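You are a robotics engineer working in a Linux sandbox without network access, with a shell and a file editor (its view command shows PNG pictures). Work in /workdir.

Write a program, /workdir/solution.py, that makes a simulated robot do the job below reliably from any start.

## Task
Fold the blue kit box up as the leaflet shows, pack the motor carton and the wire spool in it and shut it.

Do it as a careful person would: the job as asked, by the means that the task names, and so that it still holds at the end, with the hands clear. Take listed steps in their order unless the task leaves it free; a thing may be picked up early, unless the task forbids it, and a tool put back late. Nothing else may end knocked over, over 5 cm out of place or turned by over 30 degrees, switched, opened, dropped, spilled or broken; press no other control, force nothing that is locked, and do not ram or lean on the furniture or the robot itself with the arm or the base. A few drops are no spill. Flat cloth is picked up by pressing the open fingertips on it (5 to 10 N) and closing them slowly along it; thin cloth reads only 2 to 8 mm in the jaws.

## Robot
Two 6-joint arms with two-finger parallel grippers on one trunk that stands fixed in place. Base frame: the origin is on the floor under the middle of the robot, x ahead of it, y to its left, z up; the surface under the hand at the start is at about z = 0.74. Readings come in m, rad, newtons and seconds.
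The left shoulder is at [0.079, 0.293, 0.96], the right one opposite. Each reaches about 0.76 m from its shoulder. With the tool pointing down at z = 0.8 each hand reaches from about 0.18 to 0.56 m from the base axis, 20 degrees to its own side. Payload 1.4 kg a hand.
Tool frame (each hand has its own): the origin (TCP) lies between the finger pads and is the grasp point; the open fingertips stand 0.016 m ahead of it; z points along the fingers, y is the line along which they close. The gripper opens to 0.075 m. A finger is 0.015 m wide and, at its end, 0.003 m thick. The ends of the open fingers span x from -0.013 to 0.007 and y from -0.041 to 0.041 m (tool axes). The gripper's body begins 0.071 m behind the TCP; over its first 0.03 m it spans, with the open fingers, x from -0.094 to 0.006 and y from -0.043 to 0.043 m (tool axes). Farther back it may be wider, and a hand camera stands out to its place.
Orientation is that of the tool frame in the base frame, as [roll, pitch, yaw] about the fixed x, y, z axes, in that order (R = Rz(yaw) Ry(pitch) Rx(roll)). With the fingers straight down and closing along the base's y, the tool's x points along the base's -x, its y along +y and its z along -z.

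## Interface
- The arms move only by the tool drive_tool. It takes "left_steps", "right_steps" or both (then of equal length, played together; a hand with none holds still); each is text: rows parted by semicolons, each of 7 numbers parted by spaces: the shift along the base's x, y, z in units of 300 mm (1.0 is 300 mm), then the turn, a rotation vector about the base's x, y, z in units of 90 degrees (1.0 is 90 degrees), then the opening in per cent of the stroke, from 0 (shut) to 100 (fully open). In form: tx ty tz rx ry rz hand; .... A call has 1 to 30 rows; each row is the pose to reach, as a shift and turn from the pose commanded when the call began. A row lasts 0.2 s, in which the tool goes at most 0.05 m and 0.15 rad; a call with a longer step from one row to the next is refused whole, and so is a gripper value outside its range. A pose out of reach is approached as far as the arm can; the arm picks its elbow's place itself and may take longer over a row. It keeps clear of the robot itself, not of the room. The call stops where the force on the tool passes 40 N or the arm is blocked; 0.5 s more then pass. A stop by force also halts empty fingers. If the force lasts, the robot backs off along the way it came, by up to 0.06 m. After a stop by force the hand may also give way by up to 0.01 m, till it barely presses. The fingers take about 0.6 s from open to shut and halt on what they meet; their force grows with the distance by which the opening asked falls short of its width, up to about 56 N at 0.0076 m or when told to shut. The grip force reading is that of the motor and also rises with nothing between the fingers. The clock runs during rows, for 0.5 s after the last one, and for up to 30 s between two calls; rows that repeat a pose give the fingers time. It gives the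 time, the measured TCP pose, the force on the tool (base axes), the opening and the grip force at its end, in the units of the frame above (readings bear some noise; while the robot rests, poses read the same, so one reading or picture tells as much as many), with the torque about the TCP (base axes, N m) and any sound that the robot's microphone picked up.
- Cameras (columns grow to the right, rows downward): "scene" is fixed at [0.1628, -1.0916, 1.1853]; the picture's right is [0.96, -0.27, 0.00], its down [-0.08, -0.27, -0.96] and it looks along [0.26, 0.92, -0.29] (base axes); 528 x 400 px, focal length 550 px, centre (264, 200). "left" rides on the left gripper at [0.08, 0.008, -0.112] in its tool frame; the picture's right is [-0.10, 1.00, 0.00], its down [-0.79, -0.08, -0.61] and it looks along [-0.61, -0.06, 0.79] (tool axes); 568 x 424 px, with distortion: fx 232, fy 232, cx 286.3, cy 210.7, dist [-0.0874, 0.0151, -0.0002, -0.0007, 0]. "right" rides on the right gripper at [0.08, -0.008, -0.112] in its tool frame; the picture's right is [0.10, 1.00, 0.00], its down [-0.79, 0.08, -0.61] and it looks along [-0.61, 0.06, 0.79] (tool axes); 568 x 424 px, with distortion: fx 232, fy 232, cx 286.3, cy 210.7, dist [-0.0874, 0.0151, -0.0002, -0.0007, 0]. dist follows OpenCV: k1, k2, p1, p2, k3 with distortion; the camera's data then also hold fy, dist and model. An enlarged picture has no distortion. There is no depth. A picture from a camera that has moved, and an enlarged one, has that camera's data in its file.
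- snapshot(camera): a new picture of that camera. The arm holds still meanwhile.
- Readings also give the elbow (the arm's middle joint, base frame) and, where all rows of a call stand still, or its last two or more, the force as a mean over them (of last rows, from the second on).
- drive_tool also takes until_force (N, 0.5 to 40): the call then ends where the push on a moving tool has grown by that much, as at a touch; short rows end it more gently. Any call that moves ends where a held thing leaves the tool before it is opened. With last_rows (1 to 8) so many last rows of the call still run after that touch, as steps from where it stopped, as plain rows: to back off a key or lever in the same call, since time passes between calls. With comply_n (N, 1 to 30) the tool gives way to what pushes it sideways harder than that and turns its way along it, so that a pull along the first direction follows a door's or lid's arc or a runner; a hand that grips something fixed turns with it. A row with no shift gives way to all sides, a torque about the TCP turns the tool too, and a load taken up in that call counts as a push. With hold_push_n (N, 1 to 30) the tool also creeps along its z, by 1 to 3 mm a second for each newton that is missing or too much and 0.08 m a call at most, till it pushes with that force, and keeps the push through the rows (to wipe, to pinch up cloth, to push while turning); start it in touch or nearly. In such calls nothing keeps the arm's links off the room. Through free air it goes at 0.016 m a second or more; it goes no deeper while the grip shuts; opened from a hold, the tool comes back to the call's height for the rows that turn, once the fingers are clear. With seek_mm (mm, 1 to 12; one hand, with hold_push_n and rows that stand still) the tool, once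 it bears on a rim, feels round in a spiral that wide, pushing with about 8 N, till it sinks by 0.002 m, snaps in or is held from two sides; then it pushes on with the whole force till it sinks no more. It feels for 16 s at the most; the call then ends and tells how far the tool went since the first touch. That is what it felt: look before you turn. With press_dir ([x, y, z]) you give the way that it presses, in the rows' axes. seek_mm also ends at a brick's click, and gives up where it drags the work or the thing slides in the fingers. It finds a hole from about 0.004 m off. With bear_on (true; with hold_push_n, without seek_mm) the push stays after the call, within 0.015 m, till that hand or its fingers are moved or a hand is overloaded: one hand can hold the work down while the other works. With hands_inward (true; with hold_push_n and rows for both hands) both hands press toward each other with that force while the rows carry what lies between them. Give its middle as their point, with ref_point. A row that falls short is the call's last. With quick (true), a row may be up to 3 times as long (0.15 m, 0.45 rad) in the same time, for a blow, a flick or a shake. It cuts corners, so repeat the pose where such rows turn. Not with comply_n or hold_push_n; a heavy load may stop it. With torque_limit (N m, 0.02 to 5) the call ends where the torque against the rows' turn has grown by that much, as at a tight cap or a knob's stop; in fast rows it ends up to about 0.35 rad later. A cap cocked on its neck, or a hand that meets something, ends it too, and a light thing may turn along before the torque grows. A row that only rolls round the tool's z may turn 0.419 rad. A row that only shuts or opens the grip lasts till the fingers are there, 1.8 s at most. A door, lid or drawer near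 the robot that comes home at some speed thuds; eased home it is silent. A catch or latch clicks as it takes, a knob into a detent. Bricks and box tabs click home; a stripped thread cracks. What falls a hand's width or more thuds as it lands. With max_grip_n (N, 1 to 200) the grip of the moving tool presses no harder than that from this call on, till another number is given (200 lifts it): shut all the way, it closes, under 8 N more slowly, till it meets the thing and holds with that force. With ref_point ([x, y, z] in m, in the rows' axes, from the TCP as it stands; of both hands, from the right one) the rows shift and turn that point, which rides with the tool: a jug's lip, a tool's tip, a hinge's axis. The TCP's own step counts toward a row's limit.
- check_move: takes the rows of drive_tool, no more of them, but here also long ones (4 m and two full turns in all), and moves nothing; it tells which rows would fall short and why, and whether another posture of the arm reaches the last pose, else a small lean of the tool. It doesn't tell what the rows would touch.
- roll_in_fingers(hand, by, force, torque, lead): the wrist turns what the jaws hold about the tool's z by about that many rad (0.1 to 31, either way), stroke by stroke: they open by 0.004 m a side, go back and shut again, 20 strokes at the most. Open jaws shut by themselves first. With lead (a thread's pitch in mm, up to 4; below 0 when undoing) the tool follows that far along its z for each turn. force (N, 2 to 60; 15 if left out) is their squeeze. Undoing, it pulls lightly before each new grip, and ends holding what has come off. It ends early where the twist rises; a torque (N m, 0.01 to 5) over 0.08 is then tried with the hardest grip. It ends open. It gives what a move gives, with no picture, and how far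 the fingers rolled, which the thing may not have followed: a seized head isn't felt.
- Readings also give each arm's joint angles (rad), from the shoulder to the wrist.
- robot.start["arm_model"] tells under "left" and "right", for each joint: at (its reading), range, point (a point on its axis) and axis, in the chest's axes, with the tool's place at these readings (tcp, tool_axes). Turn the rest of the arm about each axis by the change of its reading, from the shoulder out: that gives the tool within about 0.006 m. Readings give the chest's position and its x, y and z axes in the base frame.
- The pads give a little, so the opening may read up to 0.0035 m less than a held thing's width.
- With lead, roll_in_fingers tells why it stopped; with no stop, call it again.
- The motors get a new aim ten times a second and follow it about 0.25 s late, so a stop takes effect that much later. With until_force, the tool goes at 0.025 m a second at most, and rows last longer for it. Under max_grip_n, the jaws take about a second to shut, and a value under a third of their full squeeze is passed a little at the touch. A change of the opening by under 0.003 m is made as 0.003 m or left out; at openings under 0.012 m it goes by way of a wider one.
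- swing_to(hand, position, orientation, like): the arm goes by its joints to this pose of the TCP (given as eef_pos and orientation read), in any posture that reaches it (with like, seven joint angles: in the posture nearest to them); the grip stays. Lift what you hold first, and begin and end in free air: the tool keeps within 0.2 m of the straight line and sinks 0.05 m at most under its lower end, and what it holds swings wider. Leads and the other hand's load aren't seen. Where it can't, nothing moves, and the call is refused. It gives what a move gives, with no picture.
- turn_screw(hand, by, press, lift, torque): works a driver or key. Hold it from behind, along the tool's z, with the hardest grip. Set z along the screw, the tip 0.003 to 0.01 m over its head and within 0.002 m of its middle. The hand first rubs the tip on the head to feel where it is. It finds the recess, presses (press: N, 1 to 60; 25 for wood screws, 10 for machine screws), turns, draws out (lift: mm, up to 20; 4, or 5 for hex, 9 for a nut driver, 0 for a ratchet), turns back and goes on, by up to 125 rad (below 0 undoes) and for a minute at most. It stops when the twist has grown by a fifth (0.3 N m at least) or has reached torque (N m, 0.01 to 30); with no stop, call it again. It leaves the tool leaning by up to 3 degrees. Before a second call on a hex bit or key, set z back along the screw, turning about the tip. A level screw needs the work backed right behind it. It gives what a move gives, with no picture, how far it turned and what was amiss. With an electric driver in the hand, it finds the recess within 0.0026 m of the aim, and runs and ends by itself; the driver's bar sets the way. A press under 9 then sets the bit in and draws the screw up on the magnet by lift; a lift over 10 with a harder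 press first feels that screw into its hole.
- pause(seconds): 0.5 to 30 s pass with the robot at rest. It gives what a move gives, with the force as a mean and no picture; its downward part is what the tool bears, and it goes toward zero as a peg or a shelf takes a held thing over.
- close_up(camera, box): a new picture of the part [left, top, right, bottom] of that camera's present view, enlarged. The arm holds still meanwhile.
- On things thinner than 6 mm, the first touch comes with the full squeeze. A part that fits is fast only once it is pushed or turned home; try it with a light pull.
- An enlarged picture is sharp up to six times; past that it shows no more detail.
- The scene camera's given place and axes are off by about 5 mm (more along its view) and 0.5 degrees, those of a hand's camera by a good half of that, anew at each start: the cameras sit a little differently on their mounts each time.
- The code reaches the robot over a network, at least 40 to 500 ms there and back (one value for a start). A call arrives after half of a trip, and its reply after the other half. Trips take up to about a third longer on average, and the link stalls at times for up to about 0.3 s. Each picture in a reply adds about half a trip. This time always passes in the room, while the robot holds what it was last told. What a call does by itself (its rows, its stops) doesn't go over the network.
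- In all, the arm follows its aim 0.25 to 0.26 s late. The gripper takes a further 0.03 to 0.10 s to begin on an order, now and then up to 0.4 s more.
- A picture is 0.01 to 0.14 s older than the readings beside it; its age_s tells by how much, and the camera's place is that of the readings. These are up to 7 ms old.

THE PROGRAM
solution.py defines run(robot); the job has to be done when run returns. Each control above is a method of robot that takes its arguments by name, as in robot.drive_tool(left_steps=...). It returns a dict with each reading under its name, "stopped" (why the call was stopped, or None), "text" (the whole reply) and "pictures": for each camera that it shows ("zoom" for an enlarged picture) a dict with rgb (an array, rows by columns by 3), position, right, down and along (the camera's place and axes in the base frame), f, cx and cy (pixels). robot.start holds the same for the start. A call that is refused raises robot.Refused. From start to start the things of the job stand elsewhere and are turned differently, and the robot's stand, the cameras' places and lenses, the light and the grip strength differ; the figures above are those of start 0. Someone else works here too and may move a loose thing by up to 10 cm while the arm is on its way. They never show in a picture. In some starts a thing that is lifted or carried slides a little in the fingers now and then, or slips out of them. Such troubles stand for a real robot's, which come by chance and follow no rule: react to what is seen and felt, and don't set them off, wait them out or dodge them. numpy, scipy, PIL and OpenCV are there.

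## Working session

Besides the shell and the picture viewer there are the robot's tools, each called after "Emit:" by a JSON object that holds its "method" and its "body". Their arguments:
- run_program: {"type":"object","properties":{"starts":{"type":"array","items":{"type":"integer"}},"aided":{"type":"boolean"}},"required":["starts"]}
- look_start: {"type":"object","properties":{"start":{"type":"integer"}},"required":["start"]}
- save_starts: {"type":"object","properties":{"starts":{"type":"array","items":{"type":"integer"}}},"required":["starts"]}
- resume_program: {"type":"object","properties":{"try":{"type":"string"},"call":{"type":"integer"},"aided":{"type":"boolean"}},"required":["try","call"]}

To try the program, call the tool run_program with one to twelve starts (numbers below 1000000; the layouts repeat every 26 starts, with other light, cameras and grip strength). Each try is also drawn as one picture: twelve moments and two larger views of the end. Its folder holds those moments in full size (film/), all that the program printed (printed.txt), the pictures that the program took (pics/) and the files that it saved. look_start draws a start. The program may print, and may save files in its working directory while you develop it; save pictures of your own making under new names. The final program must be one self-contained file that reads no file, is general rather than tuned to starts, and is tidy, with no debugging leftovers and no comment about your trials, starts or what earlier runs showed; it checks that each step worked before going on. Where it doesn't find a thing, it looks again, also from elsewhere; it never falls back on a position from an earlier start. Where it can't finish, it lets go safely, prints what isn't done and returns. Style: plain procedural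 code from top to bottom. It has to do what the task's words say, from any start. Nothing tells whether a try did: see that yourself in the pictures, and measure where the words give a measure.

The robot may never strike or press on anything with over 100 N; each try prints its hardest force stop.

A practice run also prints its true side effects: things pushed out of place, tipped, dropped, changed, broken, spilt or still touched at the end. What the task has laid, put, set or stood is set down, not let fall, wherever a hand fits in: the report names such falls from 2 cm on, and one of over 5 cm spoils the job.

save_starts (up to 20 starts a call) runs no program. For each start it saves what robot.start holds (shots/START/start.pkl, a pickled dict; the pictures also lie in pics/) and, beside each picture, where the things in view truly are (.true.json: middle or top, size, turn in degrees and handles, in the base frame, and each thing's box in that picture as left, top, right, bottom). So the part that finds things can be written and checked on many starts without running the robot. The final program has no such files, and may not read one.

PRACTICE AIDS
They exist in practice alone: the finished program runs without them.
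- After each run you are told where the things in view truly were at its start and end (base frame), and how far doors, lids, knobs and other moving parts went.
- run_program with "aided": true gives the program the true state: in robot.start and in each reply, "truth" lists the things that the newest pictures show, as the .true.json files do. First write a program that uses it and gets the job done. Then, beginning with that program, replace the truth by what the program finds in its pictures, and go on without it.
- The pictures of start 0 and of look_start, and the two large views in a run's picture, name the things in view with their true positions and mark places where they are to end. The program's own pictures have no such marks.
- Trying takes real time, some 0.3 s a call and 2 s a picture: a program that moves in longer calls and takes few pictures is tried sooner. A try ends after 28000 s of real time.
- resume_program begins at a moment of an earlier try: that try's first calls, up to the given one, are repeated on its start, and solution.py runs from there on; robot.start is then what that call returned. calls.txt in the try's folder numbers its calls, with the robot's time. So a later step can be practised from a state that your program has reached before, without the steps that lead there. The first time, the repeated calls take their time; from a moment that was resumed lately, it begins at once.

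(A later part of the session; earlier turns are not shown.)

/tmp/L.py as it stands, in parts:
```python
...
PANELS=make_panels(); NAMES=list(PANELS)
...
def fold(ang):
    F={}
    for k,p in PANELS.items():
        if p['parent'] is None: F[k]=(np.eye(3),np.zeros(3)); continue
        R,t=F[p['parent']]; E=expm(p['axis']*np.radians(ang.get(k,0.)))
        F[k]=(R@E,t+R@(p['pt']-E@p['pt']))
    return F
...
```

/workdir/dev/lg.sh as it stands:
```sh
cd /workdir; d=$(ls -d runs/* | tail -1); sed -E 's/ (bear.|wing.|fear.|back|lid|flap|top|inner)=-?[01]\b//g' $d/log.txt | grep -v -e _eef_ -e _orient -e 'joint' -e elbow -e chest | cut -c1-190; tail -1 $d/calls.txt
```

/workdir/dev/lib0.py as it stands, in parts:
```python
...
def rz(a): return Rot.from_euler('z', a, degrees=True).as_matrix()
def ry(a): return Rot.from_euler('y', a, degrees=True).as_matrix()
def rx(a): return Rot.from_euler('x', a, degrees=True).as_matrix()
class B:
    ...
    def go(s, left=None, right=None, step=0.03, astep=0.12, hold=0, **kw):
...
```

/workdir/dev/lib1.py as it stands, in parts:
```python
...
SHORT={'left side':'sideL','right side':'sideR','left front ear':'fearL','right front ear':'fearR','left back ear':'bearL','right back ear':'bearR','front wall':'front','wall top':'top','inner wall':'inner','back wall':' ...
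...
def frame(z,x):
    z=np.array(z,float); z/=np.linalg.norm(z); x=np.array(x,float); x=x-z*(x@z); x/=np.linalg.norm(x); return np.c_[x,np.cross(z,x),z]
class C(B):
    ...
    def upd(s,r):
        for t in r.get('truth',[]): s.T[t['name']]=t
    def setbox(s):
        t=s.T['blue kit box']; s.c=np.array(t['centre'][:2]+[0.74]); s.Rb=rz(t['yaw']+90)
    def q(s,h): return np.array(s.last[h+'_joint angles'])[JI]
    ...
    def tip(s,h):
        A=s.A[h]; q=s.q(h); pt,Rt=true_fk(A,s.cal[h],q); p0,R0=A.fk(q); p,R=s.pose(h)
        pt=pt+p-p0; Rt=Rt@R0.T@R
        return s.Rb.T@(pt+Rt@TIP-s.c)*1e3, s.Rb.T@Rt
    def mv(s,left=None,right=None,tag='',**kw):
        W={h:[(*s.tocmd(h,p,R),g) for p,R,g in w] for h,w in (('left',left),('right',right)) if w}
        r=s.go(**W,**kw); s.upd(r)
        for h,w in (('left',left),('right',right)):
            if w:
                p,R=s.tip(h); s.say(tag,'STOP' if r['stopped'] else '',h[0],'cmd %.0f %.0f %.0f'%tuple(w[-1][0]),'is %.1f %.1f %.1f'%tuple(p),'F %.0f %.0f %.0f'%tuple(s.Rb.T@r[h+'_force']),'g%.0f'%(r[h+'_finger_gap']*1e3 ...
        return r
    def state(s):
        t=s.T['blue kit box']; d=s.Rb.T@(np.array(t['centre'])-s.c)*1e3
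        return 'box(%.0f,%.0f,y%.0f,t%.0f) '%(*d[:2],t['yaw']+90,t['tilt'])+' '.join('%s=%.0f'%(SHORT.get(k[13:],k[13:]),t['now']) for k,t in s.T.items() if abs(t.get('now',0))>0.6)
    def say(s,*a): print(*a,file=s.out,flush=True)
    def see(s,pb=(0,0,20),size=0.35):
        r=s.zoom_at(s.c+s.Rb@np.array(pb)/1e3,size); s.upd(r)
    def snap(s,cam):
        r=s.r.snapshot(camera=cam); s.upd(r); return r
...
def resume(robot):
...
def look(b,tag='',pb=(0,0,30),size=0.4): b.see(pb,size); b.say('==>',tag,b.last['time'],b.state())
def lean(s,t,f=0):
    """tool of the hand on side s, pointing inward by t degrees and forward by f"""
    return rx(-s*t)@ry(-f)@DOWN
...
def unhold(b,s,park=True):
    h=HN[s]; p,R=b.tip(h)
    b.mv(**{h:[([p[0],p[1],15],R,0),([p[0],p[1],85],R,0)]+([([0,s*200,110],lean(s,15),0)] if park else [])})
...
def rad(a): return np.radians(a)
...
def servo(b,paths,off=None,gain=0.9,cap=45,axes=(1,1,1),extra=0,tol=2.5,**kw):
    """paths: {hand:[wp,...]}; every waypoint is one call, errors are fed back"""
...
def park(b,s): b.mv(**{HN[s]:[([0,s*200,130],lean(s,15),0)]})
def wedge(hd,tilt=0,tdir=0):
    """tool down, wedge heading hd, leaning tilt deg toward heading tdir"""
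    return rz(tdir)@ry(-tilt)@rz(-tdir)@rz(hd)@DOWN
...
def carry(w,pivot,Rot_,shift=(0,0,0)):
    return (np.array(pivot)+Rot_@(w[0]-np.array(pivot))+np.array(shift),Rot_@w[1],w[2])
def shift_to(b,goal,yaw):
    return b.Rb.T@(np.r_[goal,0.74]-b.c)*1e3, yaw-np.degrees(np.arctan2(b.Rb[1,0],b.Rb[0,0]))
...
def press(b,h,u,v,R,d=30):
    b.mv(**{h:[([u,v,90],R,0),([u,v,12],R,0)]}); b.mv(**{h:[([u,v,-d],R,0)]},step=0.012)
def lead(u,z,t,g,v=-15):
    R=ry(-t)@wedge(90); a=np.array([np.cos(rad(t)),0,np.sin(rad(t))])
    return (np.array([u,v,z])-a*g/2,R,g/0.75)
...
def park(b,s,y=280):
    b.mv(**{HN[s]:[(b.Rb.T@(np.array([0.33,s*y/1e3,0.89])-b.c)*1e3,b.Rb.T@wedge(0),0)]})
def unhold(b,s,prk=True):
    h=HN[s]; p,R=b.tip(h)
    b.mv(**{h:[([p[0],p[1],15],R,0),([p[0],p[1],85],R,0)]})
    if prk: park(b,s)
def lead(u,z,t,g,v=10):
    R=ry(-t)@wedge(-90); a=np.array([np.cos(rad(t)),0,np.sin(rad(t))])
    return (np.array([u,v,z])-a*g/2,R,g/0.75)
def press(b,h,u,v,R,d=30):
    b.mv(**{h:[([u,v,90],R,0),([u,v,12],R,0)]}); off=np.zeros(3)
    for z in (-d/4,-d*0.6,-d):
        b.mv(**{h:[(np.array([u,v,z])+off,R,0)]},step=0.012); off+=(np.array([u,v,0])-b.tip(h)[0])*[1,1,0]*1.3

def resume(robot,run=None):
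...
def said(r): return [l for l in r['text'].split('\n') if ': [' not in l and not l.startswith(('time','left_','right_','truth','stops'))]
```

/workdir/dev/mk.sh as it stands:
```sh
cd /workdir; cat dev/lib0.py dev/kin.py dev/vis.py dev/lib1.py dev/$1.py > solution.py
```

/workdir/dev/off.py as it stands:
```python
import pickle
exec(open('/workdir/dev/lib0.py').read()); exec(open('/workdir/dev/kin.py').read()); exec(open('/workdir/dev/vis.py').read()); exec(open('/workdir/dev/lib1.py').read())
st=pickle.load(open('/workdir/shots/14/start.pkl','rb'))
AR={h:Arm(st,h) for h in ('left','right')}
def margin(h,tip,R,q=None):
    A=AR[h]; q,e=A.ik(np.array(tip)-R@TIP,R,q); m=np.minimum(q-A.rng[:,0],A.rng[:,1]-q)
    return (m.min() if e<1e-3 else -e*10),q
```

```bash
cd /workdir; sh dev/lg.sh | grep -v -e '^left' -e '^right' -e '^\[\]' | tail -26
```

```text
  l cmd 55 7 -18 is 50.5 -5.7 3.5 F 3 -2 10 g0 box(-5,-2,y87,t0) inner=62 top=5 fearL=84 front=51 fearR=85 sideL=78 sideR=77 
  l cmd 61 14 -30 is 50.5 -5.4 2.8 F 5 -1 13 g0 box(-5,-2,y87,t0) inner=62 top=5 fearL=84 front=51 fearR=85 sideL=78 sideR=77 
  r cmd -107 -35 49 is -106.1 -35.1 50.6 F -1 -1 1 g55 box(-1,-0,y87,t0) inner=64 top=5 fearL=84 front=55 fearR=85 sideL=78 sideR=77 
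  r cmd -79 -35 43 is -78.0 -35.4 45.6 F -1 0 2 g55 box(-1,-0,y87,t0) inner=72 top=6 fearL=86 front=75 fearR=85 sideL=78 sideR=77 
  r cmd -60 -35 30 is -58.3 -36.1 34.2 F -5 -2 1 g54 box(-1,-0,y87,t0) inner=82 top=8 fearL=90 front=89 fearR=90 sideL=78 sideR=77 
 STOP r cmd -60 -35 22 is -59.8 -35.9 36.8 F -1 -0 2 g42 box(0,0,y87,t0) inner=88 top=8 fearL=89 front=89 fearR=89 sideL=78 sideR=78 
 STOP r cmd -63 -35 14 is -57.4 -34.9 38.4 F -0 -1 2 g35 box(5,1,y86,t0) inner=94 top=8 fearL=89 front=88 fearR=89 sideL=79 sideR=79 
  r cmd -66 -35 7 is -57.0 -35.5 35.3 F -5 2 15 g25 box(8,0,y86,t0) inner=105 top=11 fearL=91 front=91 fearR=91 sideL=80 sideR=81 
  r cmd -68 -35 4 is -59.1 -35.4 35.9 F -3 2 14 g20 box(8,0,y86,t0) inner=112 top=12 fearL=90 front=90 fearR=90 sideL=82 sideR=82 
grip  r cmd -74 -35 0 is -61.2 -35.6 35.2 F -1 2 16 g16 box(8,0,y86,t0) inner=119 top=18 fearL=90 front=90 fearR=90 sideL=84 sideR=84 
  r cmd -74 -35 30 is -65.7 -37.1 37.0 F -0 3 4 g15 box(5,-1,y86,t0) inner=121 top=19 fearL=90 front=90 fearR=90 sideL=85 sideR=85 
  l cmd 55 -3 85 is 57.2 0.0 82.5 F -2 -3 -2 g0 box(4,-1,y86,t0) inner=124 top=17 fearL=90 front=90 fearR=90 sideL=85 sideR=85 
  l cmd -73 65 70 is -70.5 61.6 74.2 F 4 1 0 g0 box(-9,2,y90,t0) inner=127 top=17 fearL=90 front=90 fearR=90 sideL=86 sideR=86 
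  l cmd -73 65 56 is -73.3 62.5 62.6 F 4 1 -0 g0 box(-9,2,y90,t0) inner=128 top=17 fearL=90 front=90 fearR=90 sideL=86 sideR=86 
  l cmd -73 67 50 is -72.7 63.8 56.1 F 0 0 -1 g0 box(-9,2,y90,t0) inner=128 top=17 fearL=90 front=90 fearR=90 sideL=86 sideR=86 
  l cmd -73 68 50 is -72.1 64.4 54.1 F 5 1 0 g0 box(-9,2,y90,t0) inner=128 top=17 fearL=90 front=90 fearR=90 sideL=86 sideR=86 
  l cmd -74 69 41 is -73.2 65.6 45.5 F 1 1 3 g0 box(-9,2,y90,t0) inner=128 top=17 fearL=90 front=90 fearR=90 sideL=86 sideR=86 
  l cmd -73 68 31 is -73.3 65.6 45.1 F 3 1 4 g0 box(-9,2,y90,t0) inner=128 top=17 fearL=90 front=90 fearR=90 sideL=86 sideR=86 
  l cmd -73 68 21 is -72.5 64.0 44.6 F 3 4 6 g0 box(-9,2,y90,t0) inner=128 top=17 fearL=90 front=90 fearR=90 sideL=86 sideR=86 
  l cmd -74 69 11 is -72.5 64.3 43.9 F 2 3 10 g0 box(-9,2,y90,t0) inner=128 top=17 fearL=90 front=90 fearR=90 sideL=86 sideR=86 
  l cmd -74 69 1 is -72.9 63.7 43.3 F 4 5 13 g0 box(-9,1,y90,t0) inner=129 top=17 fearL=90 front=90 fearR=90 sideL=86 sideR=86 
  l cmd -74 71 -14 is -73.8 62.9 42.8 F 5 7 17 g0 box(-9,1,y90,t1) inner=129 top=18 fearL=90 front=90 fearR=90 sideL=86 sideR=86 
  l cmd -73 73 -29 is -74.3 62.3 42.4 F 5 8 21 g0 box(-10,0,y90,t2) inner=129 top=19 fearL=90 front=90 fearR=90 sideL=86 sideR=86 
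open  r cmd -74 -35 15 is -78.1 -42.1 29.1 F -1 -1 7 g22 box(-21,6,y99,t0) inner=128 top=18 fearL=90 front=90 fearR=90 sideL=86 sideR=86 
  l cmd -73 70 90 is -69.9 69.8 87.5 F 0 1 -1 g0 box(-19,5,y97,t0) inner=128 top=18 fearL=90 front=90 fearR=90 sideL=86 sideR=86 
154 291.9 s close_up
```

```bash
cd /workdir; cat > dev/e35.py <<'E'
def run(robot):
    b=resume(robot); v=-35
    b.mv(right=[lead(-130,120,46,54,v),lead(-112,72,46,54,v)])
    RH=rz(-90)@lean(1,25,6); press(b,'left',55,0,RH); b.setbox(); H=b.cmd['left'][:]
    off=np.zeros(3)
    for u,z,t,g in ((-88,68,46,54),(-60,62,46,54),(-41,52,46,54),(-41,46,42,50),(-42.5,40.5,37,45),(-44,35,32,40),(-47.5,29.5,27,35),(-51,25,22,30),(-55,21,17,25),(-61.5,16,7,17),(-67,14,0,11)):
        w=lead(u,z,t,g,v)
        for k in range(3):
            r=b.mv(right=[(w[0]+off,w[1],w[2])],step=0.02); e=w[0]-b.tip('right')[0]
            if r['stopped']: b.go(left=[H]); continue
            off=np.clip(off+0.9*e,-45,45)
            if abs(e[2])<3: break
    P=lambda z,g,t=0: (np.array([-73.4,v,z]),ry(-t)@w[1],g)
    b.mv(right=[(w[0]+off,w[1],0)],hold=5,tag='grip'); b.setbox(); z=b.tip('right')[0][2]; b.mv(right=[P(z-8,0)],hold=4,max_grip_n=12); unhold(b,1,False); b.setbox()
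    R=rx(-30)@wedge(180)
    b.mv(left=[([0,65,90],R,0),([-73,65,70],R,0)]); b.setbox(); off=servo(b,{'left':[([-73,65,58],R,0)]},extra=2,tol=1,cap=10)['left']
    for z in (45,35,25,15,5,-10,-25):
        b.setbox(); r=b.mv(left=[(np.array([-73,65,z])+off,R,0)],step=0.008); b.say(said(r)); off+=np.clip((np.array([-73,65,z])-b.tip('left')[0])*[1,1,0],-5,5)
        if r['stopped']: break
    b.see((-60,0,30),0.25)
    r=b.mv(right=[P(15,30)],hold=4,tag='open'); b.say(said(r))
    r=b.mv(left=[([-73,70,90],R,0)]); b.see((-60,0,30),0.25)
E
sh dev/mk.sh e35
```

```text
(no output)
```

Emit:
{"method": "resume_program", "body": {"try": "037_start14", "call": 123, "aided": true}}

```text
start 14: the program ran to its end; ended at 310 s after 43 calls; force stops 0; side effects: kit box front is still touched; kit box inner is still touched; picture: runs/045_start14/film.png
truly, at the start (base frame, m): blue kit box middle [0.386, -0.01, 0.741], turned -99.0 degrees; motor carton middle [0.458, 0.267, 0.754], turned 42.0 degrees; blue kit box inside top [0.388, -0.01, 0.743], turned -99.0 degrees; wire spool middle [0.478, -0.206, 0.753], turned -111.0 degrees; blue kit box left front ear middle [0.304, 0.112, 0.741], turned to -0.0 degrees (shut 90.0, open 0.0); blue kit box left side middle [0.403, 0.097, 0.741], turned to 0.0 degrees (shut 90.0, open 0.0); blue kit box left back ear middle [0.499, 0.081, 0.741], turned to 0.0 degrees (shut 90.0, open 0.0); blue kit box front wall middle [0.289, 0.005, 0.741], turned to -0.0 degrees (shut 90.0, open 0.0); blue kit box wall top middle [0.264, 0.009, 0.741], turned to -0.0 degrees (shut 90.0, open 0.0); blue kit box inner wall middle [0.24, 0.013, 0.741], turned to -0.0 degrees (shut 90.0, open 0.0); blue kit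 box back wall middle [0.483, -0.026, 0.741], turned to -0.0 degrees (shut 90.0, open 0.0); blue kit box left lid wing middle [0.593, 0.056, 0.741], turned to 0.0 degrees (shut 90.0, open 0.0); blue kit box right front ear middle [0.27, -0.101, 0.741], turned to -0.0 degrees (shut 90.0, open 0.0); blue kit box right side middle [0.369, -0.117, 0.741], turned to 0.0 degrees (shut 90.0, open 0.0); blue kit box lid middle [0.575, -0.04, 0.741], turned to 0.0 degrees (shut 90.0, open 0.0); blue kit box right back ear middle [0.465, -0.132, 0.741], turned to 0.0 degrees (shut 90.0, open 0.0)
truly, at the end (base frame, m): blue kit box middle [0.385, -0.054, 0.742], turned -5.0 degrees; motor carton middle [0.49, 0.382, 0.754], turned 0.0 degrees; blue kit box inside top [0.386, -0.052, 0.743], turned -5.0 degrees; wire spool middle [0.488, -0.361, 0.753], turned -110.0 degrees; blue kit box right front ear middle [0.439, -0.132, 0.764], turned to 89.4 degrees (shut 90.0, open 0.0); blue kit box inner wall middle [0.38, -0.117, 0.768], turned to 98.3 degrees (shut 90.0, open 0.0); blue kit box front wall middle [0.378, -0.13, 0.763], turned to 88.4 degrees (shut 90.0, open 0.0); blue kit box wall top middle [0.378, -0.128, 0.786], turned to 60.6 degrees (shut 90.0, open 0.0); blue kit box left front ear middle [0.318, -0.121, 0.764], turned to 89.4 degrees (shut 90.0, open 0.0); blue kit box right side middle [0.473, -0.062, 0.763], turned to 86.9 degrees (shut 90.0, open 0.0); blue kit box left side middle [0.298, -0.045, 0.763], turned to 86.9 degrees (shut 90.0, open 0.0); blue kit box back wall middle [0.395, 0.044, 0.742], turned to -0.0 degrees (shut 90.0, open 0.0); blue kit box right back ear middle [0.482, 0.035, 0.763], turned to -1.1 degrees (shut 90.0, open 0.0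); blue kit box left back ear middle [0.307, 0.052, 0.763], turned to -0.8 degrees (shut 90.0, open 0.0); blue kit box lid middle [0.403, 0.137, 0.742], turned to 0.0 degrees (shut 90.0, open 0.0); blue kit box right lid wing middle [0.501, 0.13, 0.742], turned to 0.8 degrees (shut 90.0, open 0.0)
truly, parts that move: blue kit box left front ear turns from 90 (shut) to 0 (open) degrees: -0 at the start, -0 to 91.4 on the way, 89.4 at the end; blue kit box left side turns from 90 (shut) to 0 (open) degrees: 0 at the start, 0 to 87.9 on the way, 86.9 at the end; blue kit box left back ear turns from 90 (shut) to 0 (open) degrees: 0 at the start, -0.8 to 0 on the way, -0.8 at the end; blue kit box front wall turns from 90 (shut) to 0 (open) degrees: -0 at the start, -0 to 90.8 on the way, 88.4 at the end; blue kit box wall top turns from 90 (shut) to 0 (open) degrees: -0 at the start, -0 to 69.5 on the way, 60.6 at the end; blue kit box inner wall turns from 90 (shut) to 0 (open) degrees: -0 at the start, -0 to 122.2 on the way, 98.3 at the end; blue kit box back wall turns from 90 (shut) to 0 (open) degrees: -0 at the start, -1.6 to 0.4 on the way, -0 at the end; blue kit box left lid wing turns from 90 (shut) to 0 (open) degrees: 0 at the start, 0 to 0.7 on the way, 0.7 at the end
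STOPPED stopped in row 1 (right hand): the held thing left the tool; the commanded pose is now the
STOPPED stopped in row 1 (right hand): the held thing left the tool; the commanded pose is now the
STOPPED stopped in row 2 (right hand): the held thing left the tool; the commanded pose is now the
```

```bash
cd /workdir; sh dev/lg.sh | grep -v -e '^left' -e '^right' -e '^\[\]' | sed -E 's/fear.=[0-9]+ //g' | tail -46
```

```text
  r cmd -131 -35 53 is -129.2 -36.1 53.6 F -0 0 1 g55 box(0,0,y87,t0) inner=62 top=5 front=51 sideL=78 sideR=77 
  l cmd 55 0 12 is 57.4 -4.4 14.7 F 1 3 2 g0 box(0,0,y87,t0) inner=62 top=5 front=51 sideL=78 sideR=77 
  l cmd 55 0 -8 is 54.7 -5.4 4.0 F 1 2 5 g0 box(-1,-1,y87,t0) inner=62 top=5 front=51 sideL=78 sideR=77 
  l cmd 55 7 -18 is 50.6 -5.3 3.5 F 2 -1 9 g0 box(-5,-2,y87,t0) inner=62 top=5 front=51 sideL=78 sideR=77 
  l cmd 61 14 -30 is 50.7 -5.4 2.8 F 5 -1 16 g0 box(-5,-2,y87,t0) inner=62 top=5 front=51 sideL=78 sideR=77 
  r cmd -107 -35 49 is -106.4 -33.8 50.0 F -0 1 1 g55 box(0,0,y87,t0) inner=64 top=5 front=55 sideL=78 sideR=77 
  r cmd -79 -36 41 is -80.0 -35.7 44.1 F -1 0 2 g55 box(0,0,y87,t0) inner=75 top=7 front=74 sideL=78 sideR=77 
  r cmd -59 -35 30 is -59.1 -36.1 33.8 F -1 -0 2 g52 box(-1,-0,y87,t0) inner=83 top=8 front=88 sideL=78 sideR=77 
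  r cmd -59 -34 26 is -58.6 -36.4 32.1 F -2 1 3 g49 box(-1,-0,y87,t0) inner=88 top=8 front=90 sideL=78 sideR=78 
  r cmd -61 -33 21 is -59.4 -36.7 32.0 F -2 -0 4 g44 box(-1,-0,y87,t0) inner=93 top=7 front=91 sideL=78 sideR=78 
  r cmd -62 -32 16 is -59.4 -36.5 31.2 F -3 0 5 g44 box(-1,-0,y87,t0) inner=93 top=8 front=91 sideL=78 sideR=78 
  r cmd -63 -30 12 is -59.4 -36.5 30.0 F -3 -1 8 g44 box(-1,-0,y87,t0) inner=94 top=9 front=91 sideL=79 sideR=79 
 STOP r cmd -65 -29 7 is -60.3 -37.0 31.5 F -1 -2 -1 g39 box(1,0,y87,t0) inner=100 top=10 front=89 sideL=80 sideR=80 
  r cmd -65 -29 7 is -59.5 -37.2 25.2 F -4 -1 9 g40 box(1,0,y87,t0) inner=104 top=12 front=90 sideL=80 sideR=80 
 STOP r cmd -68 -27 3 is -58.0 -37.3 29.9 F 0 -0 1 g36 box(4,0,y87,t0) inner=107 top=10 front=88 sideL=81 sideR=82 
 STOP r cmd -68 -27 3 is -56.6 -37.1 26.9 F -1 -0 0 g35 box(5,0,y87,t0) inner=110 top=12 front=89 sideL=82 sideR=82 
  r cmd -68 -27 3 is -57.9 -37.0 22.0 F -1 3 8 g35 box(5,0,y87,t0) inner=113 top=13 front=90 sideL=82 sideR=82 
  r cmd -74 -25 1 is -59.1 -37.2 20.7 F 0 2 8 g30 box(5,0,y87,t0) inner=116 top=18 front=90 sideL=83 sideR=83 
  r cmd -82 -23 -2 is -61.3 -37.3 19.8 F 1 0 9 g26 box(5,0,y87,t0) inner=118 top=24 front=90 sideL=84 sideR=84 
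  r cmd -90 -21 -7 is -65.8 -37.8 17.1 F 1 -1 8 g18 box(5,0,y87,t0) inner=121 top=38 front=90 sideL=86 sideR=86 
  r cmd -96 -19 -10 is -69.2 -37.9 14.9 F 1 1 10 g12 box(5,0,y87,t0) inner=122 top=51 front=90 sideL=87 sideR=87 
grip  r cmd -99 -16 -11 is -74.6 -37.6 14.2 F 6 -3 14 g9 box(1,-2,y85,t0) inner=122 top=56 front=91 sideL=87 sideR=87 
  r cmd -73 -35 6 is -72.5 -37.6 14.8 F -1 2 5 g9 box(0,0,y85,t0) inner=120 top=58 front=91 sideL=88 sideR=88 
  l cmd 51 -3 85 is 54.3 -0.1 78.5 F 2 3 -1 g0 box(0,0,y85,t0) inner=120 top=59 front=91 sideL=88 sideR=88 
  l cmd -73 65 70 is -72.0 63.4 68.5 F 5 2 0 g0 box(0,0,y85,t0) inner=120 top=60 front=91 sideL=88 sideR=88 
  l cmd -73 65 58 is -72.8 63.5 57.4 F -1 0 0 g0 box(0,0,y85,t0) inner=120 top=60 front=91 sideL=88 sideR=88 
  l cmd -73 66 59 is -73.6 64.3 57.5 F 0 0 0 g0 box(0,0,y85,t0) inner=120 top=60 front=91 sideL=88 sideR=88 
  l cmd -73 67 59 is -73.5 64.5 57.4 F -1 -1 1 g0 box(0,0,y85,t0) inner=120 top=60 front=91 sideL=88 sideR=88 
  l cmd -72 67 47 is -72.1 67.0 50.5 F -2 -0 3 g0 box(0,0,y85,t0) inner=119 top=60 front=91 sideL=88 sideR=88 
  l cmd -73 65 37 is -71.3 64.3 50.5 F -3 1 4 g0 box(0,0,y85,t0) inner=119 top=60 front=91 sideL=88 sideR=88 
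  l cmd -75 66 27 is -71.6 64.9 49.2 F 3 3 9 g0 box(0,0,y85,t1) inner=119 top=60 front=91 sideL=88 sideR=88 
  l cmd -76 66 17 is -72.0 64.9 48.2 F 4 6 11 g0 box(0,0,y85,t1) inner=119 top=61 front=91 sideL=88 sideR=88 
  l cmd -77 66 7 is -72.4 64.5 47.5 F 6 8 14 g0 box(0,0,y85,t1) inner=118 top=61 front=90 sideL=88 sideR=88 
  l cmd -78 67 -8 is -73.1 63.8 46.9 F 7 9 19 g0 box(-1,-1,y85,t1) inner=118 top=62 front=90 sideL=88 sideR=88 
  l cmd -78 68 -23 is -73.2 63.1 45.7 F 6 12 23 g0 box(0,-1,y85,t1) inner=116 top=64 front=90 sideL=88 sideR=88 
open  r cmd -73 -35 15 is -74.4 -42.5 14.8 F -1 0 1 g22 box(-4,-7,y86,t6) inner=94 top=70 front=88 sideL=88 sideR=88 back=-2 
  l cmd -73 70 90 is -68.8 67.8 84.5 F 1 0 -1 g0 box(-6,-9,y85,t0) inner=98 top=61 front=88 sideL=87 sideR=87 
166 309.5 s close_up
```

```bash
cd /workdir; tail -6 runs/045_start14/calls.txt; cat > dev/e36.py <<'E'
def run(robot):
    b=resume(robot,45)
    for g in (6,3,1):
        b.go(right=[(None,None,0)],hold=12,max_grip_n=g); b.upd(b.last); b.say(g,b.last['right_finger_gap'],b.last['right_grasp_force'],b.state(),said(b.last))
    b.see((-60,0,30),0.15)
    r=b.snap('left'); r=b.snap('right')
    for g in (12,15):
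        b.go(right=[(None,None,g/0.75)],hold=12,max_grip_n=200); b.upd(b.last); b.say(g,b.last['right_finger_gap'],b.last['right_grasp_force'],b.state(),said(b.last))
    b.go(right=[(None,None,0)],hold=12,max_grip_n=10); b.upd(b.last); b.say(g,b.last['right_finger_gap'],b.last['right_grasp_force'],b.state(),said(b.last))
E
sh dev/mk.sh e36
```

```text
161 304.5 s drive_tool
162 305.6 s drive_tool
163 305.9 s close_up
164 307.7 s drive_tool
165 309.3 s drive_tool
166 309.5 s close_up
```

Emit:
{"method": "resume_program", "body": {"try": "045_start14", "call": 163, "aided": true}}

```text
start 14: the program ran to its end; ended at 328 s after 10 calls; force stops 0; side effects: kit box front is still touched; kit box roll is still touched; kit box inner is still touched; picture: runs/046_start14/film.png
truly, at the start (base frame, m): blue kit box middle [0.386, -0.01, 0.741], turned -99.0 degrees; motor carton middle [0.458, 0.267, 0.754], turned 42.0 degrees; blue kit box inside top [0.388, -0.01, 0.743], turned -99.0 degrees; wire spool middle [0.478, -0.206, 0.753], turned -111.0 degrees; blue kit box left front ear middle [0.304, 0.112, 0.741], turned to -0.0 degrees (shut 90.0, open 0.0); blue kit box left side middle [0.403, 0.097, 0.741], turned to 0.0 degrees (shut 90.0, open 0.0); blue kit box left back ear middle [0.499, 0.081, 0.741], turned to 0.0 degrees (shut 90.0, open 0.0); blue kit box front wall middle [0.289, 0.005, 0.741], turned to -0.0 degrees (shut 90.0, open 0.0); blue kit box wall top middle [0.264, 0.009, 0.741], turned to -0.0 degrees (shut 90.0, open 0.0); blue kit box inner wall middle [0.24, 0.013, 0.741], turned to -0.0 degrees (shut 90.0, open 0.0); blue kit box back wall middle [0.483, -0.026, 0.741], turned to -0.0 degrees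 (shut 90.0, open 0.0); blue kit box left lid wing middle [0.593, 0.056, 0.741], turned to 0.0 degrees (shut 90.0, open 0.0); blue kit box right front ear middle [0.27, -0.101, 0.741], turned to -0.0 degrees (shut 90.0, open 0.0); blue kit box right side middle [0.369, -0.117, 0.741], turned to 0.0 degrees (shut 90.0, open 0.0); blue kit box lid middle [0.575, -0.04, 0.741], turned to 0.0 degrees (shut 90.0, open 0.0); blue kit box right back ear middle [0.465, -0.132, 0.741], turned to 0.0 degrees (shut 90.0, open 0.0)
truly, at the end (base frame, m): blue kit box middle [0.387, -0.054, 0.743], turned -2.0 degrees; motor carton middle [0.49, 0.382, 0.754], turned 0.0 degrees; blue kit box inside top [0.387, -0.053, 0.745], turned -2.0 degrees; wire spool middle [0.488, -0.361, 0.753], turned -110.0 degrees; blue kit box front wall middle [0.384, -0.131, 0.763], turned to 89.5 degrees (shut 90.0, open 0.0); blue kit box inner wall middle [0.385, -0.125, 0.764], turned to 98.1 degrees (shut 90.0, open 0.0); blue kit box wall top middle [0.384, -0.128, 0.785], turned to 82.4 degrees (shut 90.0, open 0.0); blue kit box left side middle [0.3, -0.052, 0.765], turned to 88.7 degrees (shut 90.0, open 0.0); blue kit box right side middle [0.474, -0.058, 0.765], turned to 88.7 degrees (shut 90.0, open 0.0); blue kit box back wall middle [0.39, 0.044, 0.744], turned to -1.5 degrees (shut 90.0, open 0.0); blue kit box right back ear middle [0.478, 0.04, 0.766], turned to -1.1 degrees (shut 90.0, open 0.0); blue kit box lid middle [0.393, 0.137, 0.743], turned to -0.7 degrees (shut 90.0, open 0.0); blue kit box right lid wing middle [0.492, 0.136, 0.743], turned to 0.8 degrees (shut 90.0, open 0.0); blue kit box lid flap middle [0.396, 0.225, 0.742], turned to 0.3 degrees (shut 90.0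, open 0.0); orange t-shirt middle [0.738, -0.401, 0.772], its own corners (two of the hem, then the upper outer ends) [[0.659, -0.406, 0.741], [0.731, -0.397, 0.741], [0.787, -0.499, 0.741], [0.683, -0.324, 0.741]], the middle of its top edge [0.822, -0.423, 0.745], 20% lying open
truly, parts that move: blue kit box left front ear turns from 90 (shut) to 0 (open) degrees: -0 at the start, -0 to 91.4 on the way, 89.6 at the end; blue kit box left side turns from 90 (shut) to 0 (open) degrees: 0 at the start, 0 to 88.7 on the way, 88.7 at the end; blue kit box left back ear turns from 90 (shut) to 0 (open) degrees: 0 at the start, -0.8 to 0 on the way, -0.8 at the end; blue kit box front wall turns from 90 (shut) to 0 (open) degrees: -0 at the start, -0 to 90.8 on the way, 89.5 at the end; blue kit box wall top turns from 90 (shut) to 0 (open) degrees: -0 at the start, -0 to 82.4 on the way, 82.4 at the end; blue kit box inner wall turns from 90 (shut) to 0 (open) degrees: -0 at the start, -0 to 122.2 on the way, 98.1 at the end; blue kit box back wall turns from 90 (shut) to 0 (open) degrees: -0 at the start, -1.5 to 0.4 on the way, -1.5 at the end; blue kit box left lid wing turns from 90 (shut) to 0 (open) degrees: 0 at the start, 0 to 0.7 on the way, 0.6 at the end
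```

```bash
cd /workdir; sh dev/lg.sh | tail -46;  d=$(ls -d runs/* | tail -1); ls $d/pics
```

```text
6 0.0093 7.3 box(0,0,y86,t1) fearR=90 inner=112 front=90 fearL=90 top=68 sideL=88 sideR=88 []
3 0.0095 7.1 box(-1,-1,y86,t1) fearR=90 inner=105 front=90 fearL=90 top=76 sideL=88 sideR=88 []
1 0.0096 5.2 box(-1,-1,y86,t1) fearR=90 inner=100 front=90 fearL=90 top=80 sideL=89 sideR=89 ['heard: click, click']
12 0.0119 0.9 box(-4,-6,y87,t2) fearR=90 inner=97 front=89 fearL=90 top=82 sideL=89 sideR=89 []
15 0.015 0.1 box(-5,-8,y88,t3) fearR=90 inner=97 front=89 fearL=90 top=82 sideL=89 sideR=89 []
15 0.0101 6.9 box(-5,-8,y88,t1) fearR=90 inner=98 front=90 fearL=90 top=82 sideL=89 sideR=89 back=-2 []
173 327.7 s drive_tool
202_zoom.json
202_zoom.png
203_scene.json
203_scene.png
207_zoom.json
207_zoom.png
208_left.json
208_left.png
209_right.json
209_right.png
```

```bash
cd /workdir; cat > dev/r1.py <<'E'
exec(open('/workdir/dev/off.py').read())
def span(h,hinge,z,r):
    ok=[]
    for hd in range(-200,201,4):
        for rev in (0,):
            d=rz(hd)@U; m,q=margin(h,np.r_[hinge,z]+d*r,wedge(hd),[np.arctan2(hinge[1]-(0.3 if h=='left' else -0.3),hinge[0]-0.06),0.6,1.5,0.8,1.57,0])
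            if m>0.04 and abs(hd-np.degrees(q[0]))<170: ok.append(hd)
    return (min(ok),max(ok)) if ok else None
for h in ('left','right'):
  for name,x,z in (('ear near',0.29,0.755),('ear far',0.46,0.755),('wing near',0.29,0.90),('wing far',0.46,0.90)):
    print(h,name,[(y,span(h,(x,y),z,0.02),span(h,(x,y),z,-0.035)) for y in (-0.05,0.05,0.15)])
E
python dev/r1.py
```

```text
left ear near [(-0.05, (-104, 64), (-112, 60)), (0.05, (-112, 76), (-120, 68)), (0.15, (-120, 92), (-132, 84))]
left ear far [(-0.05, (52, 80), (-124, 72)), (0.05, (-128, 88), (-136, 84)), (0.15, (-140, 100), (-136, 96))]
left wing near [(-0.05, (-104, 64), (-112, 60)), (0.05, (-112, 76), (-120, 68)), (0.15, (-120, 92), (-132, 84))]
left wing far [(-0.05, None, None), (0.05, (-128, 88), (-136, 84)), (0.15, (-140, 100), (-136, 96))]
right ear near [(-0.05, (-76, 172), (-68, 164)), (0.05, (-64, 180), (-60, 172)), (0.15, (-56, 184), (-52, 176))]
right ear far [(-0.05, (-88, 152), (-84, 148)), (0.05, (-80, 160), (-72, 156)), (0.15, None, None)]
right wing near [(-0.05, (-76, 172), (-68, 164)), (0.05, (-64, 180), (-60, 172)), (0.15, (-56, 184), None)]
right wing far [(-0.05, (-88, 152), (-84, 148)), (0.05, None, None), (0.15, None, None)]
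```

```bash
cd /workdir; cat > dev/r2.py <<'E'
exec(open('/workdir/dev/off.py').read())
for h in AR: print(h,AR[h].rng.tolist())
for hd in (-90,-110,-130,-160):
    print(hd,margin('left',np.array([0.29,-0.05,0.755]),wedge(hd)),margin('right',np.array([0.29,0.05,0.755]),wedge(-hd)))
E
python dev/r2.py; python -c "
import pickle
for s in (0,3,14,20):
    st=pickle.load(open('/workdir/shots/%d/start.pkl'%s,'rb'))
    print(s,[st['arm_model'][h]['range'] for h in ('left','right')])"
```

```text
left [[-2.58309, 3.01942], [-1.53589, 2.05949], [0.03491, 3.05433], [-1.53589, 1.53589], [0.03491, 3.10669], [-2.05949, 2.05949]]
right [[-2.58309, 3.01942], [-1.53589, 2.05949], [0.03491, 3.05433], [-1.53589, 1.53589], [0.03491, 3.10669], [-2.05949, 2.05949]]
-90 (np.float64(0.655956270456287), array([ 1.0423,  0.9134,  1.3482,  0.8799,  1.5707, -0.528 ])) (np.float64(0.6553541403826264), array([ 1.0428,  0.9143,  1.3467,  0.8805,  1.5708, -0.5285]))
-110 (np.float64(0.6890853964226313), array([ 1.0684,  0.8772,  1.4175,  0.8468,  1.5707, -0.8509])) (np.float64(0.6884124648701856), array([ 1.0689,  0.8782,  1.4158,  0.8475,  1.5708, -0.8515]))
-130 (np.float64(0.730465973924909), array([ 1.0867,  0.8314,  1.5047,  0.8054,  1.5707, -1.1817])) (np.float64(0.7297804475173911), array([ 1.0872,  0.8324,  1.5031,  0.8061,  1.5708, -1.1823]))
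-160 (np.float64(0.36112520073997967), array([ 1.0937,  0.7567,  1.6451,  0.7397,  1.5707, -1.6984])) (np.float64(0.36070108103568166), array([ 1.0942,  0.7577,  1.6434,  0.7404,  1.5708, -1.6988]))
0 [[[-2.58309, 3.01942], [-1.53589, 2.05949], [0.0, 0.0], [0.03491, 3.05433], [-1.53589, 1.53589], [0.03491, 3.10669], [-2.05949, 2.05949]], [[-2.58309, 3.01942], [-1.53589, 2.05949], [0.0, 0.0], [0.03491, 3.05433], [-1.53589, 1.53589], [0.03491, 3.10669], [-2.05949, 2.05949]]]
3 [[[-2.58309, 3.01942], [-1.53589, 2.05949], [0.0, 0.0], [0.03491, 3.05433], [-1.53589, 1.53589], [0.03491, 3.10669], [-2.05949, 2.05949]], [[-2.58309, 3.01942], [-1.53589, 2.05949], [0.0, 0.0], [0.03491, 3.05433], [-1.53589, 1.53589], [0.03491, 3.10669], [-2.05949, 2.05949]]]
14 [[[-2.58309, 3.01942], [-1.53589, 2.05949], [0.0, 0.0], [0.03491, 3.05433], [-1.53589, 1.53589], [0.03491, 3.10669], [-2.05949, 2.05949]], [[-2.58309, 3.01942], [-1.53589, 2.05949], [0.0, 0.0], [0.03491, 3.05433], [-1.53589, 1.53589], [0.03491, 3.10669], [-2.05949, 2.05949]]]
20 [[[-2.58309, 3.01942], [-1.53589, 2.05949], [0.0, 0.0], [0.03491, 3.05433], [-1.53589, 1.53589], [0.03491, 3.10669], [-2.05949, 2.05949]], [[-2.58309, 3.01942], [-1.53589, 2.05949], [0.0, 0.0], [0.03491, 3.05433], [-1.53589, 1.53589], [0.03491, 3.10669], [-2.05949, 2.05949]]]
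```

```bash
cd /workdir; cat >> dev/lib1.py <<'E'
def angs(b):
    return {SHORT[k[13:]]:t['now'] for k,t in b.T.items() if 'now' in t and k[13:] in SHORT}
def ppose(ang,k,along,r,up,phi=90,gap=0,dn=0,rev=False,a=None):
    """tip on panel k, r mm from its hinge, 'along' mm on the hinge axis; the tool comes from the hinge's end 'up' (phi=90) or from the free edge (phi=0)"""
    ang=dict(ang)
    if a is not None: ang[k]=a
    R,t=fold(ang)[k]; p=PANELS[k]; d=np.cross(Z,p['axis']); up=np.array(up,float)
    q=p['pt']*1e3+d*r+up*along+Z*dn
    z=-d*np.cos(rad(phi))-up*np.sin(rad(phi)); x=-d*np.sin(rad(phi))+up*np.cos(rad(phi))
    return (R@q+t*1e3+1.5*Z,R@frame(z,-x if rev else x),gap/0.75)
def back_ear(b,s):
    k='bearL' if s>0 else 'bearR'; A=angs(b); rev=s<0; a0=0 if rev else 18
    P=lambda a,along=(22 if rev else 16),**kw: ppose(A,k,86.5+along,36 if rev else 18,s*V,rev=rev,a=a,**kw)
    b.mv(left=[P(a0,90,gap=40,dn=-a0/3),P(a0,gap=40,dn=-a0/3)]); b.mv(left=[P(a0)],hold=3)
    b.mv(left=[P(a) for a in np.linspace(a0,150,18)[1:]],astep=0.135,hold=18); look(b,'ear over')
    b.mv(left=[P(a) for a in np.linspace(150,88,9)[1:]],astep=0.135)
    b.mv(left=[P(88,gap=24)],hold=2); b.mv(left=[P(88,90,gap=24)]); look(b,'ear')
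def wpose(b,p,R,g=0): return (b.Rb.T@(np.array(p)-b.c)*1e3,b.Rb.T@R,g)
def grab_front(b,v=10):
    R=wedge(-90); b.mv(right=[([-73.4,v,100],R,40),([-73.4,v,15],R,40)]); b.mv(right=[([-73.4,v,15],R,0)],hold=3,max_grip_n=200)
def move_box(b,goal,yaw,v=10):
    d,a=shift_to(b,goal,yaw); w=([-73.4,v,15],wedge(-90),0)
    b.mv(right=[carry(w,[0,0,0],np.eye(3),6*Z),carry(w,[0,0,0],rz(a),d+6*Z),carry(w,[0,0,0],rz(a),d-15*Z)]); b.snap('scene'); b.setbox()
E
cat > dev/e37.py <<'E'
def run(robot):
    b=resume(robot,46)
    p,R=b.tip('left'); b.mv(left=[(p+50*Z,R,0)]); park(b,1)
    p,R=b.tip('right'); b.mv(right=[(p,R,40)],hold=2,max_grip_n=200); b.mv(right=[(p+90*Z,R,40)]); look(b,'free'); b.setbox()
    grab_front(b); move_box(b,(0.375,0.0),90)
    back_ear(b,1); back_ear(b,-1)
E
sh dev/mk.sh e37
```

```text
(no output)
```

Emit:
{"method": "resume_program", "body": {"try": "046_start14", "call": 173, "aided": true}}

```text
start 14: the program crashed; ended at 363 s after 23 calls; force stops 0; side effects: kit box front is still touched; kit box inner is still touched; kit box left back ear is still touched; picture: runs/047_start14/film.png
truly, at the start (base frame, m): blue kit box middle [0.386, -0.01, 0.741], turned -99.0 degrees; motor carton middle [0.458, 0.267, 0.754], turned 42.0 degrees; blue kit box inside top [0.388, -0.01, 0.743], turned -99.0 degrees; wire spool middle [0.478, -0.206, 0.753], turned -111.0 degrees; blue kit box left front ear middle [0.304, 0.112, 0.741], turned to -0.0 degrees (shut 90.0, open 0.0); blue kit box left side middle [0.403, 0.097, 0.741], turned to 0.0 degrees (shut 90.0, open 0.0); blue kit box left back ear middle [0.499, 0.081, 0.741], turned to 0.0 degrees (shut 90.0, open 0.0); blue kit box front wall middle [0.289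, 0.005, 0.741], turned to -0.0 degrees (shut 90.0, open 0.0); blue kit box wall top middle [0.264, 0.009, 0.741], turned to -0.0 degrees (shut 90.0, open 0.0); blue kit box inner wall middle [0.24, 0.013, 0.741], turned to -0.0 degrees (shut 90.0, open 0.0); blue kit box back wall middle [0.483, -0.026, 0.741], turned to -0.0 degrees (shut 90.0, open 0.0); blue kit box left lid wing middle [0.593, 0.056, 0.741], turned to 0.0 degrees (shut 90.0, open 0.0); blue kit box right front ear middle [0.27, -0.101, 0.741], turned to -0.0 degrees (shut 90.0, open 0.0); blue kit box right side middle [0.369, -0.117, 0.741], turned to 0.0 degrees (shut 90.0, open 0.0); blue kit box lid middle [0.575, -0.04, 0.741], turned to 0.0 degrees (shut 90.0, open 0.0); blue kit box right back ear middle [0.465, -0.132, 0.741], turned to 0.0 degrees (shut 90.0, open 0.0)
truly, at the end (base frame, m): blue kit box middle [0.375, -0.003, 0.741], turned 0.0 degrees; motor carton middle [0.49, 0.382, 0.754], turned 0.0 degrees; blue kit box inside top [0.375, -0.002, 0.743], turned 0.0 degrees; wire spool middle [0.488, -0.361, 0.753], turned -110.0 degrees; blue kit box inner wall middle [0.374, -0.073, 0.764], turned to 100.9 degrees (shut 90.0, open 0.0); blue kit box left back ear middle [0.311, 0.061, 0.763], turned to 112.5 degrees (shut 90.0, open 0.0); blue kit box front wall middle [0.374, -0.08, 0.763], turned to 90.0 degrees (shut 90.0, open 0.0); blue kit box wall top middle [0.374, -0.076, 0.785], turned to 79.6 degrees (shut 90.0, open 0.0); blue kit box left front ear middle [0.314, -0.076, 0.763], turned to 89.6 degrees (shut 90.0, open 0.0); blue kit box left side middle [0.288, -0.003, 0.763], turned to 88.9 degrees (shut 90.0, open 0.0); blue kit box back wall middle [0.375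, 0.095, 0.742], turned to 0.0 degrees (shut 90.0, open 0.0); blue kit box right side middle [0.462, -0.004, 0.763], turned to 88.7 degrees (shut 90.0, open 0.0); blue kit box left lid wing middle [0.278, 0.191, 0.742], turned to 0.6 degrees (shut 90.0, open 0.0); blue kit box lid middle [0.376, 0.188, 0.742], turned to -0.0 degrees (shut 90.0, open 0.0); blue kit box right back ear middle [0.463, 0.094, 0.763], turned to -1.0 degrees (shut 90.0, open 0.0); blue kit box right lid wing middle [0.474, 0.19, 0.742], turned to 0.7 degrees (shut 90.0, open 0.0)
truly, parts that move: blue kit box left front ear turns from 90 (shut) to 0 (open) degrees: -0 at the start, -0 to 89.9 on the way, 89.6 at the end; blue kit box left side turns from 90 (shut) to 0 (open) degrees: 0 at the start, 0 to 89 on the way, 88.9 at the end; blue kit box left back ear turns from 90 (shut) to 0 (open) degrees: 0 at the start, -0.8 to 112.5 on the way, 112.5 at the end; blue kit box front wall turns from 90 (shut) to 0 (open) degrees: -0 at the start, -0 to 90.5 on the way, 90 at the end; blue kit box wall top turns from 90 (shut) to 0 (open) degrees: -0 at the start, -0 to 82.4 on the way, 79.6 at the end; blue kit box inner wall turns from 90 (shut) to 0 (open) degrees: -0 at the start, -0 to 115 on the way, 100.9 at the end; blue kit box back wall turns from 90 (shut) to 0 (open) degrees: -0 at the start, -1.5 to -0 on the way, 0 at the end; blue kit box left lid wing turns from 90 (shut) to 0 (open) degrees: 0 at the start, 0 to 0.6 on the way, 0.6 at the end
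Traceback (most recent call last):
  File "solution.py", line 535, in run
    back_ear(b,1); back_ear(b,-1)
                   ~~~~~~~~^^^^^^
  File "solution.py", line 521, in back_ear
    b.mv(left=[P(a) for a in np.linspace(a0,150,18)[1:]],astep=0.135,hold=18); look(b,'ear over')
    ~~~~^^^^^^^^^^^^^^^^^^^^^^^^^^^^^^^^^^^^^^^^^^^^^^^^^^^^^^^^^^^^^^^^^^^^^
  File "solution.py", line 287, in mv
    r=s.go(**W,**kw); s.upd(r)
  File "solution.py", line 33, in go
    r=s.r.drive_tool(**a,**kw); s.last=r; s.log.append({k:v for k,v in r.items() if k!='pictures'})
Refused: row 1 steps farther than a row can; nothing moved
```

```bash
cd /workdir; sh dev/lg.sh | tail -46
```

```text
  l cmd -73 65 94 is -72.5 64.2 86.5 F -0 -0 -1 g0 box(1,-2,y86,t0) front=90 inner=98 top=82 fearL=90 sideL=89 sideR=89 
  l cmd 332 69 150 is 334.2 68.4 146.1 F -1 2 -1 g0 box(3,-3,y85,t0) front=90 inner=99 top=82 fearL=90 sideL=89 sideR=89 
  r cmd -70 -25 5 is -71.2 -25.2 3.5 F 0 1 1 g30 box(4,-3,y85,t0) front=89 inner=98 top=81 fearL=90 sideL=89 sideR=89 
  r cmd -70 -25 95 is -71.1 -23.0 88.8 F -0 0 -1 g30 box(4,-3,y85,t0) front=89 inner=98 top=81 fearL=90 sideL=89 sideR=89 
==> free 336.9 box(4,-3,y85,t0) front=89 inner=98 top=81 fearL=90 sideL=89 sideR=89
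  r cmd -73 10 15 is -75.8 8.7 12.7 F -0 1 2 g30 box(0,0,y85,t0) front=89 inner=98 top=81 fearL=90 sideL=89 sideR=89 
  r cmd -73 10 15 is -76.0 9.1 12.5 F -0 0 2 g8 box(-3,-0,y85,t0) front=90 inner=100 top=80 fearL=90 sideL=89 sideR=89 
  r cmd -25 23 0 is -29.8 22.6 11.2 F -3 0 7 g8 box(42,20,y90,t0) front=90 inner=101 top=80 fearL=90 sideL=89 sideR=89 
  l cmd 92 87 17 is 92.0 86.1 16.2 F 1 1 1 g40 box(0,0,y90,t0) front=90 inner=101 top=80 fearL=90 sideL=89 sideR=89 
  l cmd 91 81 18 is 91.6 82.9 15.8 F 2 2 2 g2 box(-0,1,y90,t0) front=90 inner=101 top=80 fearL=90 sideL=89 sideR=89 bearL=19 
  l cmd 58 78 18 is 67.7 70.2 15.9 F 1 -1 1 g2 box(1,1,y90,t0) front=90 inner=101 top=80 fearL=90 sideL=89 sideR=89 bearL=109 ['left hand out of reach, approached as far as the arm can: row 
==> ear over 354.8 box(1,1,y90,t0) front=90 inner=101 top=80 fearL=90 sideL=89 sideR=89 bearL=109
  l cmd 74 69 18 is 67.7 70.2 15.9 F -1 -1 0 g2 box(1,1,y90,t0) front=90 inner=101 top=80 fearL=90 sideL=89 sideR=89 bearL=109 ['left hand out of reach, approached as far as the arm can: row
  l cmd 74 69 18 is 69.2 69.9 15.9 F 0 1 0 g24 box(1,1,y90,t0) front=90 inner=101 top=80 fearL=90 sideL=89 sideR=89 bearL=93 
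  l cmd 74 71 92 is 69.2 69.9 15.9 F 0 1 1 g24 box(1,1,y90,t0) front=90 inner=101 top=80 fearL=90 sideL=89 sideR=89 bearL=93 ['left hand out of reach, approached as far as the arm can: row 1
==> ear 358.8 box(1,1,y90,t0) front=90 inner=101 top=80 fearL=90 sideL=89 sideR=89 bearL=93
  l cmd 110 -87 23 is 72.3 63.7 18.7 F 3 3 1 g24 box(1,1,y90,t0) front=90 inner=101 top=80 fearL=90 sideL=89 sideR=89 bearL=92 ['left hand out of reach, approached as far as the arm can: row
  l cmd 110 -87 23 is 70.9 63.2 18.5 F -0 0 -0 g36 box(1,1,y90,t0) front=90 inner=101 top=80 fearL=90 sideL=89 sideR=89 bearL=85 ['left hand out of reach, approached as far as the arm can: r
195 362.9 s drive_tool
```

```bash
cd /workdir; grep -n . runs/047_start14/calls.txt | sed -n 1,14p | cut -c1-60; cat >> dev/lib1.py <<'E'
def hold_top(b,v=10,d=28):
    R=ry(-50)@wedge(-90); p=np.array([-62,v,44.])
    b.mv(right=[(p+70*Z,R,0),(p+12*Z,R,0)]); off=np.zeros(3)
    for z in (d/4,d*0.6,d):
        b.mv(right=[(p-z*Z+off,R,0)],step=0.012); off+=(p-b.tip('right')[0])*[1,1,0]*1.3
    b.setbox()
E
cat > dev/e38.py <<'E'
def run(robot):
    b=resume(robot,47)
    p,R=b.tip('right'); b.mv(right=[(p,R,0)]); b.mv(right=[(p,R,40)],hold=2); b.mv(right=[(p+90*Z,R,40)]); b.setbox()
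    hold_top(b)
    back_ear(b,1); back_ear(b,-1)
E
sh dev/mk.sh e38
```

```text
1:1 0.2 s snapshot
2:2 3.1 s drive_tool
3:3 6.8 s drive_tool
4:4 10.7 s drive_tool
5:5 12.7 s drive_tool
6:6 14.3 s drive_tool
7:7 14.5 s snapshot
8:8 18.6 s drive_tool
9:9 22.4 s drive_tool
10:10 26.0 s drive_tool
11:11 27.5 s drive_tool
12:12 29.1 s drive_tool
13:13 29.3 s snapshot
14:14 32.6 s drive_tool
```

```bash
cd /workdir; tail -22 runs/047_start14/calls.txt | tr '\n' ';'
```

```text
174 328.0 s snapshot;175 330.2 s drive_tool;176 333.9 s drive_tool;177 335.3 s drive_tool;178 336.9 s drive_tool;179 337.1 s close_up;180 339.0 s drive_tool;181 340.8 s drive_tool;182 342.4 s drive_tool;183 342.6 s snapshot;184 346.3 s drive_tool;185 347.9 s drive_tool;186 353.9 s drive_tool;187 354.8 s drive_tool;188 355.1 s close_up;189 356.3 s drive_tool;190 357.9 s drive_tool;191 358.8 s drive_tool;192 359.2 s close_up;193 360.2 s drive_tool;194 361.7 s drive_tool;195 362.9 s drive_tool;
```

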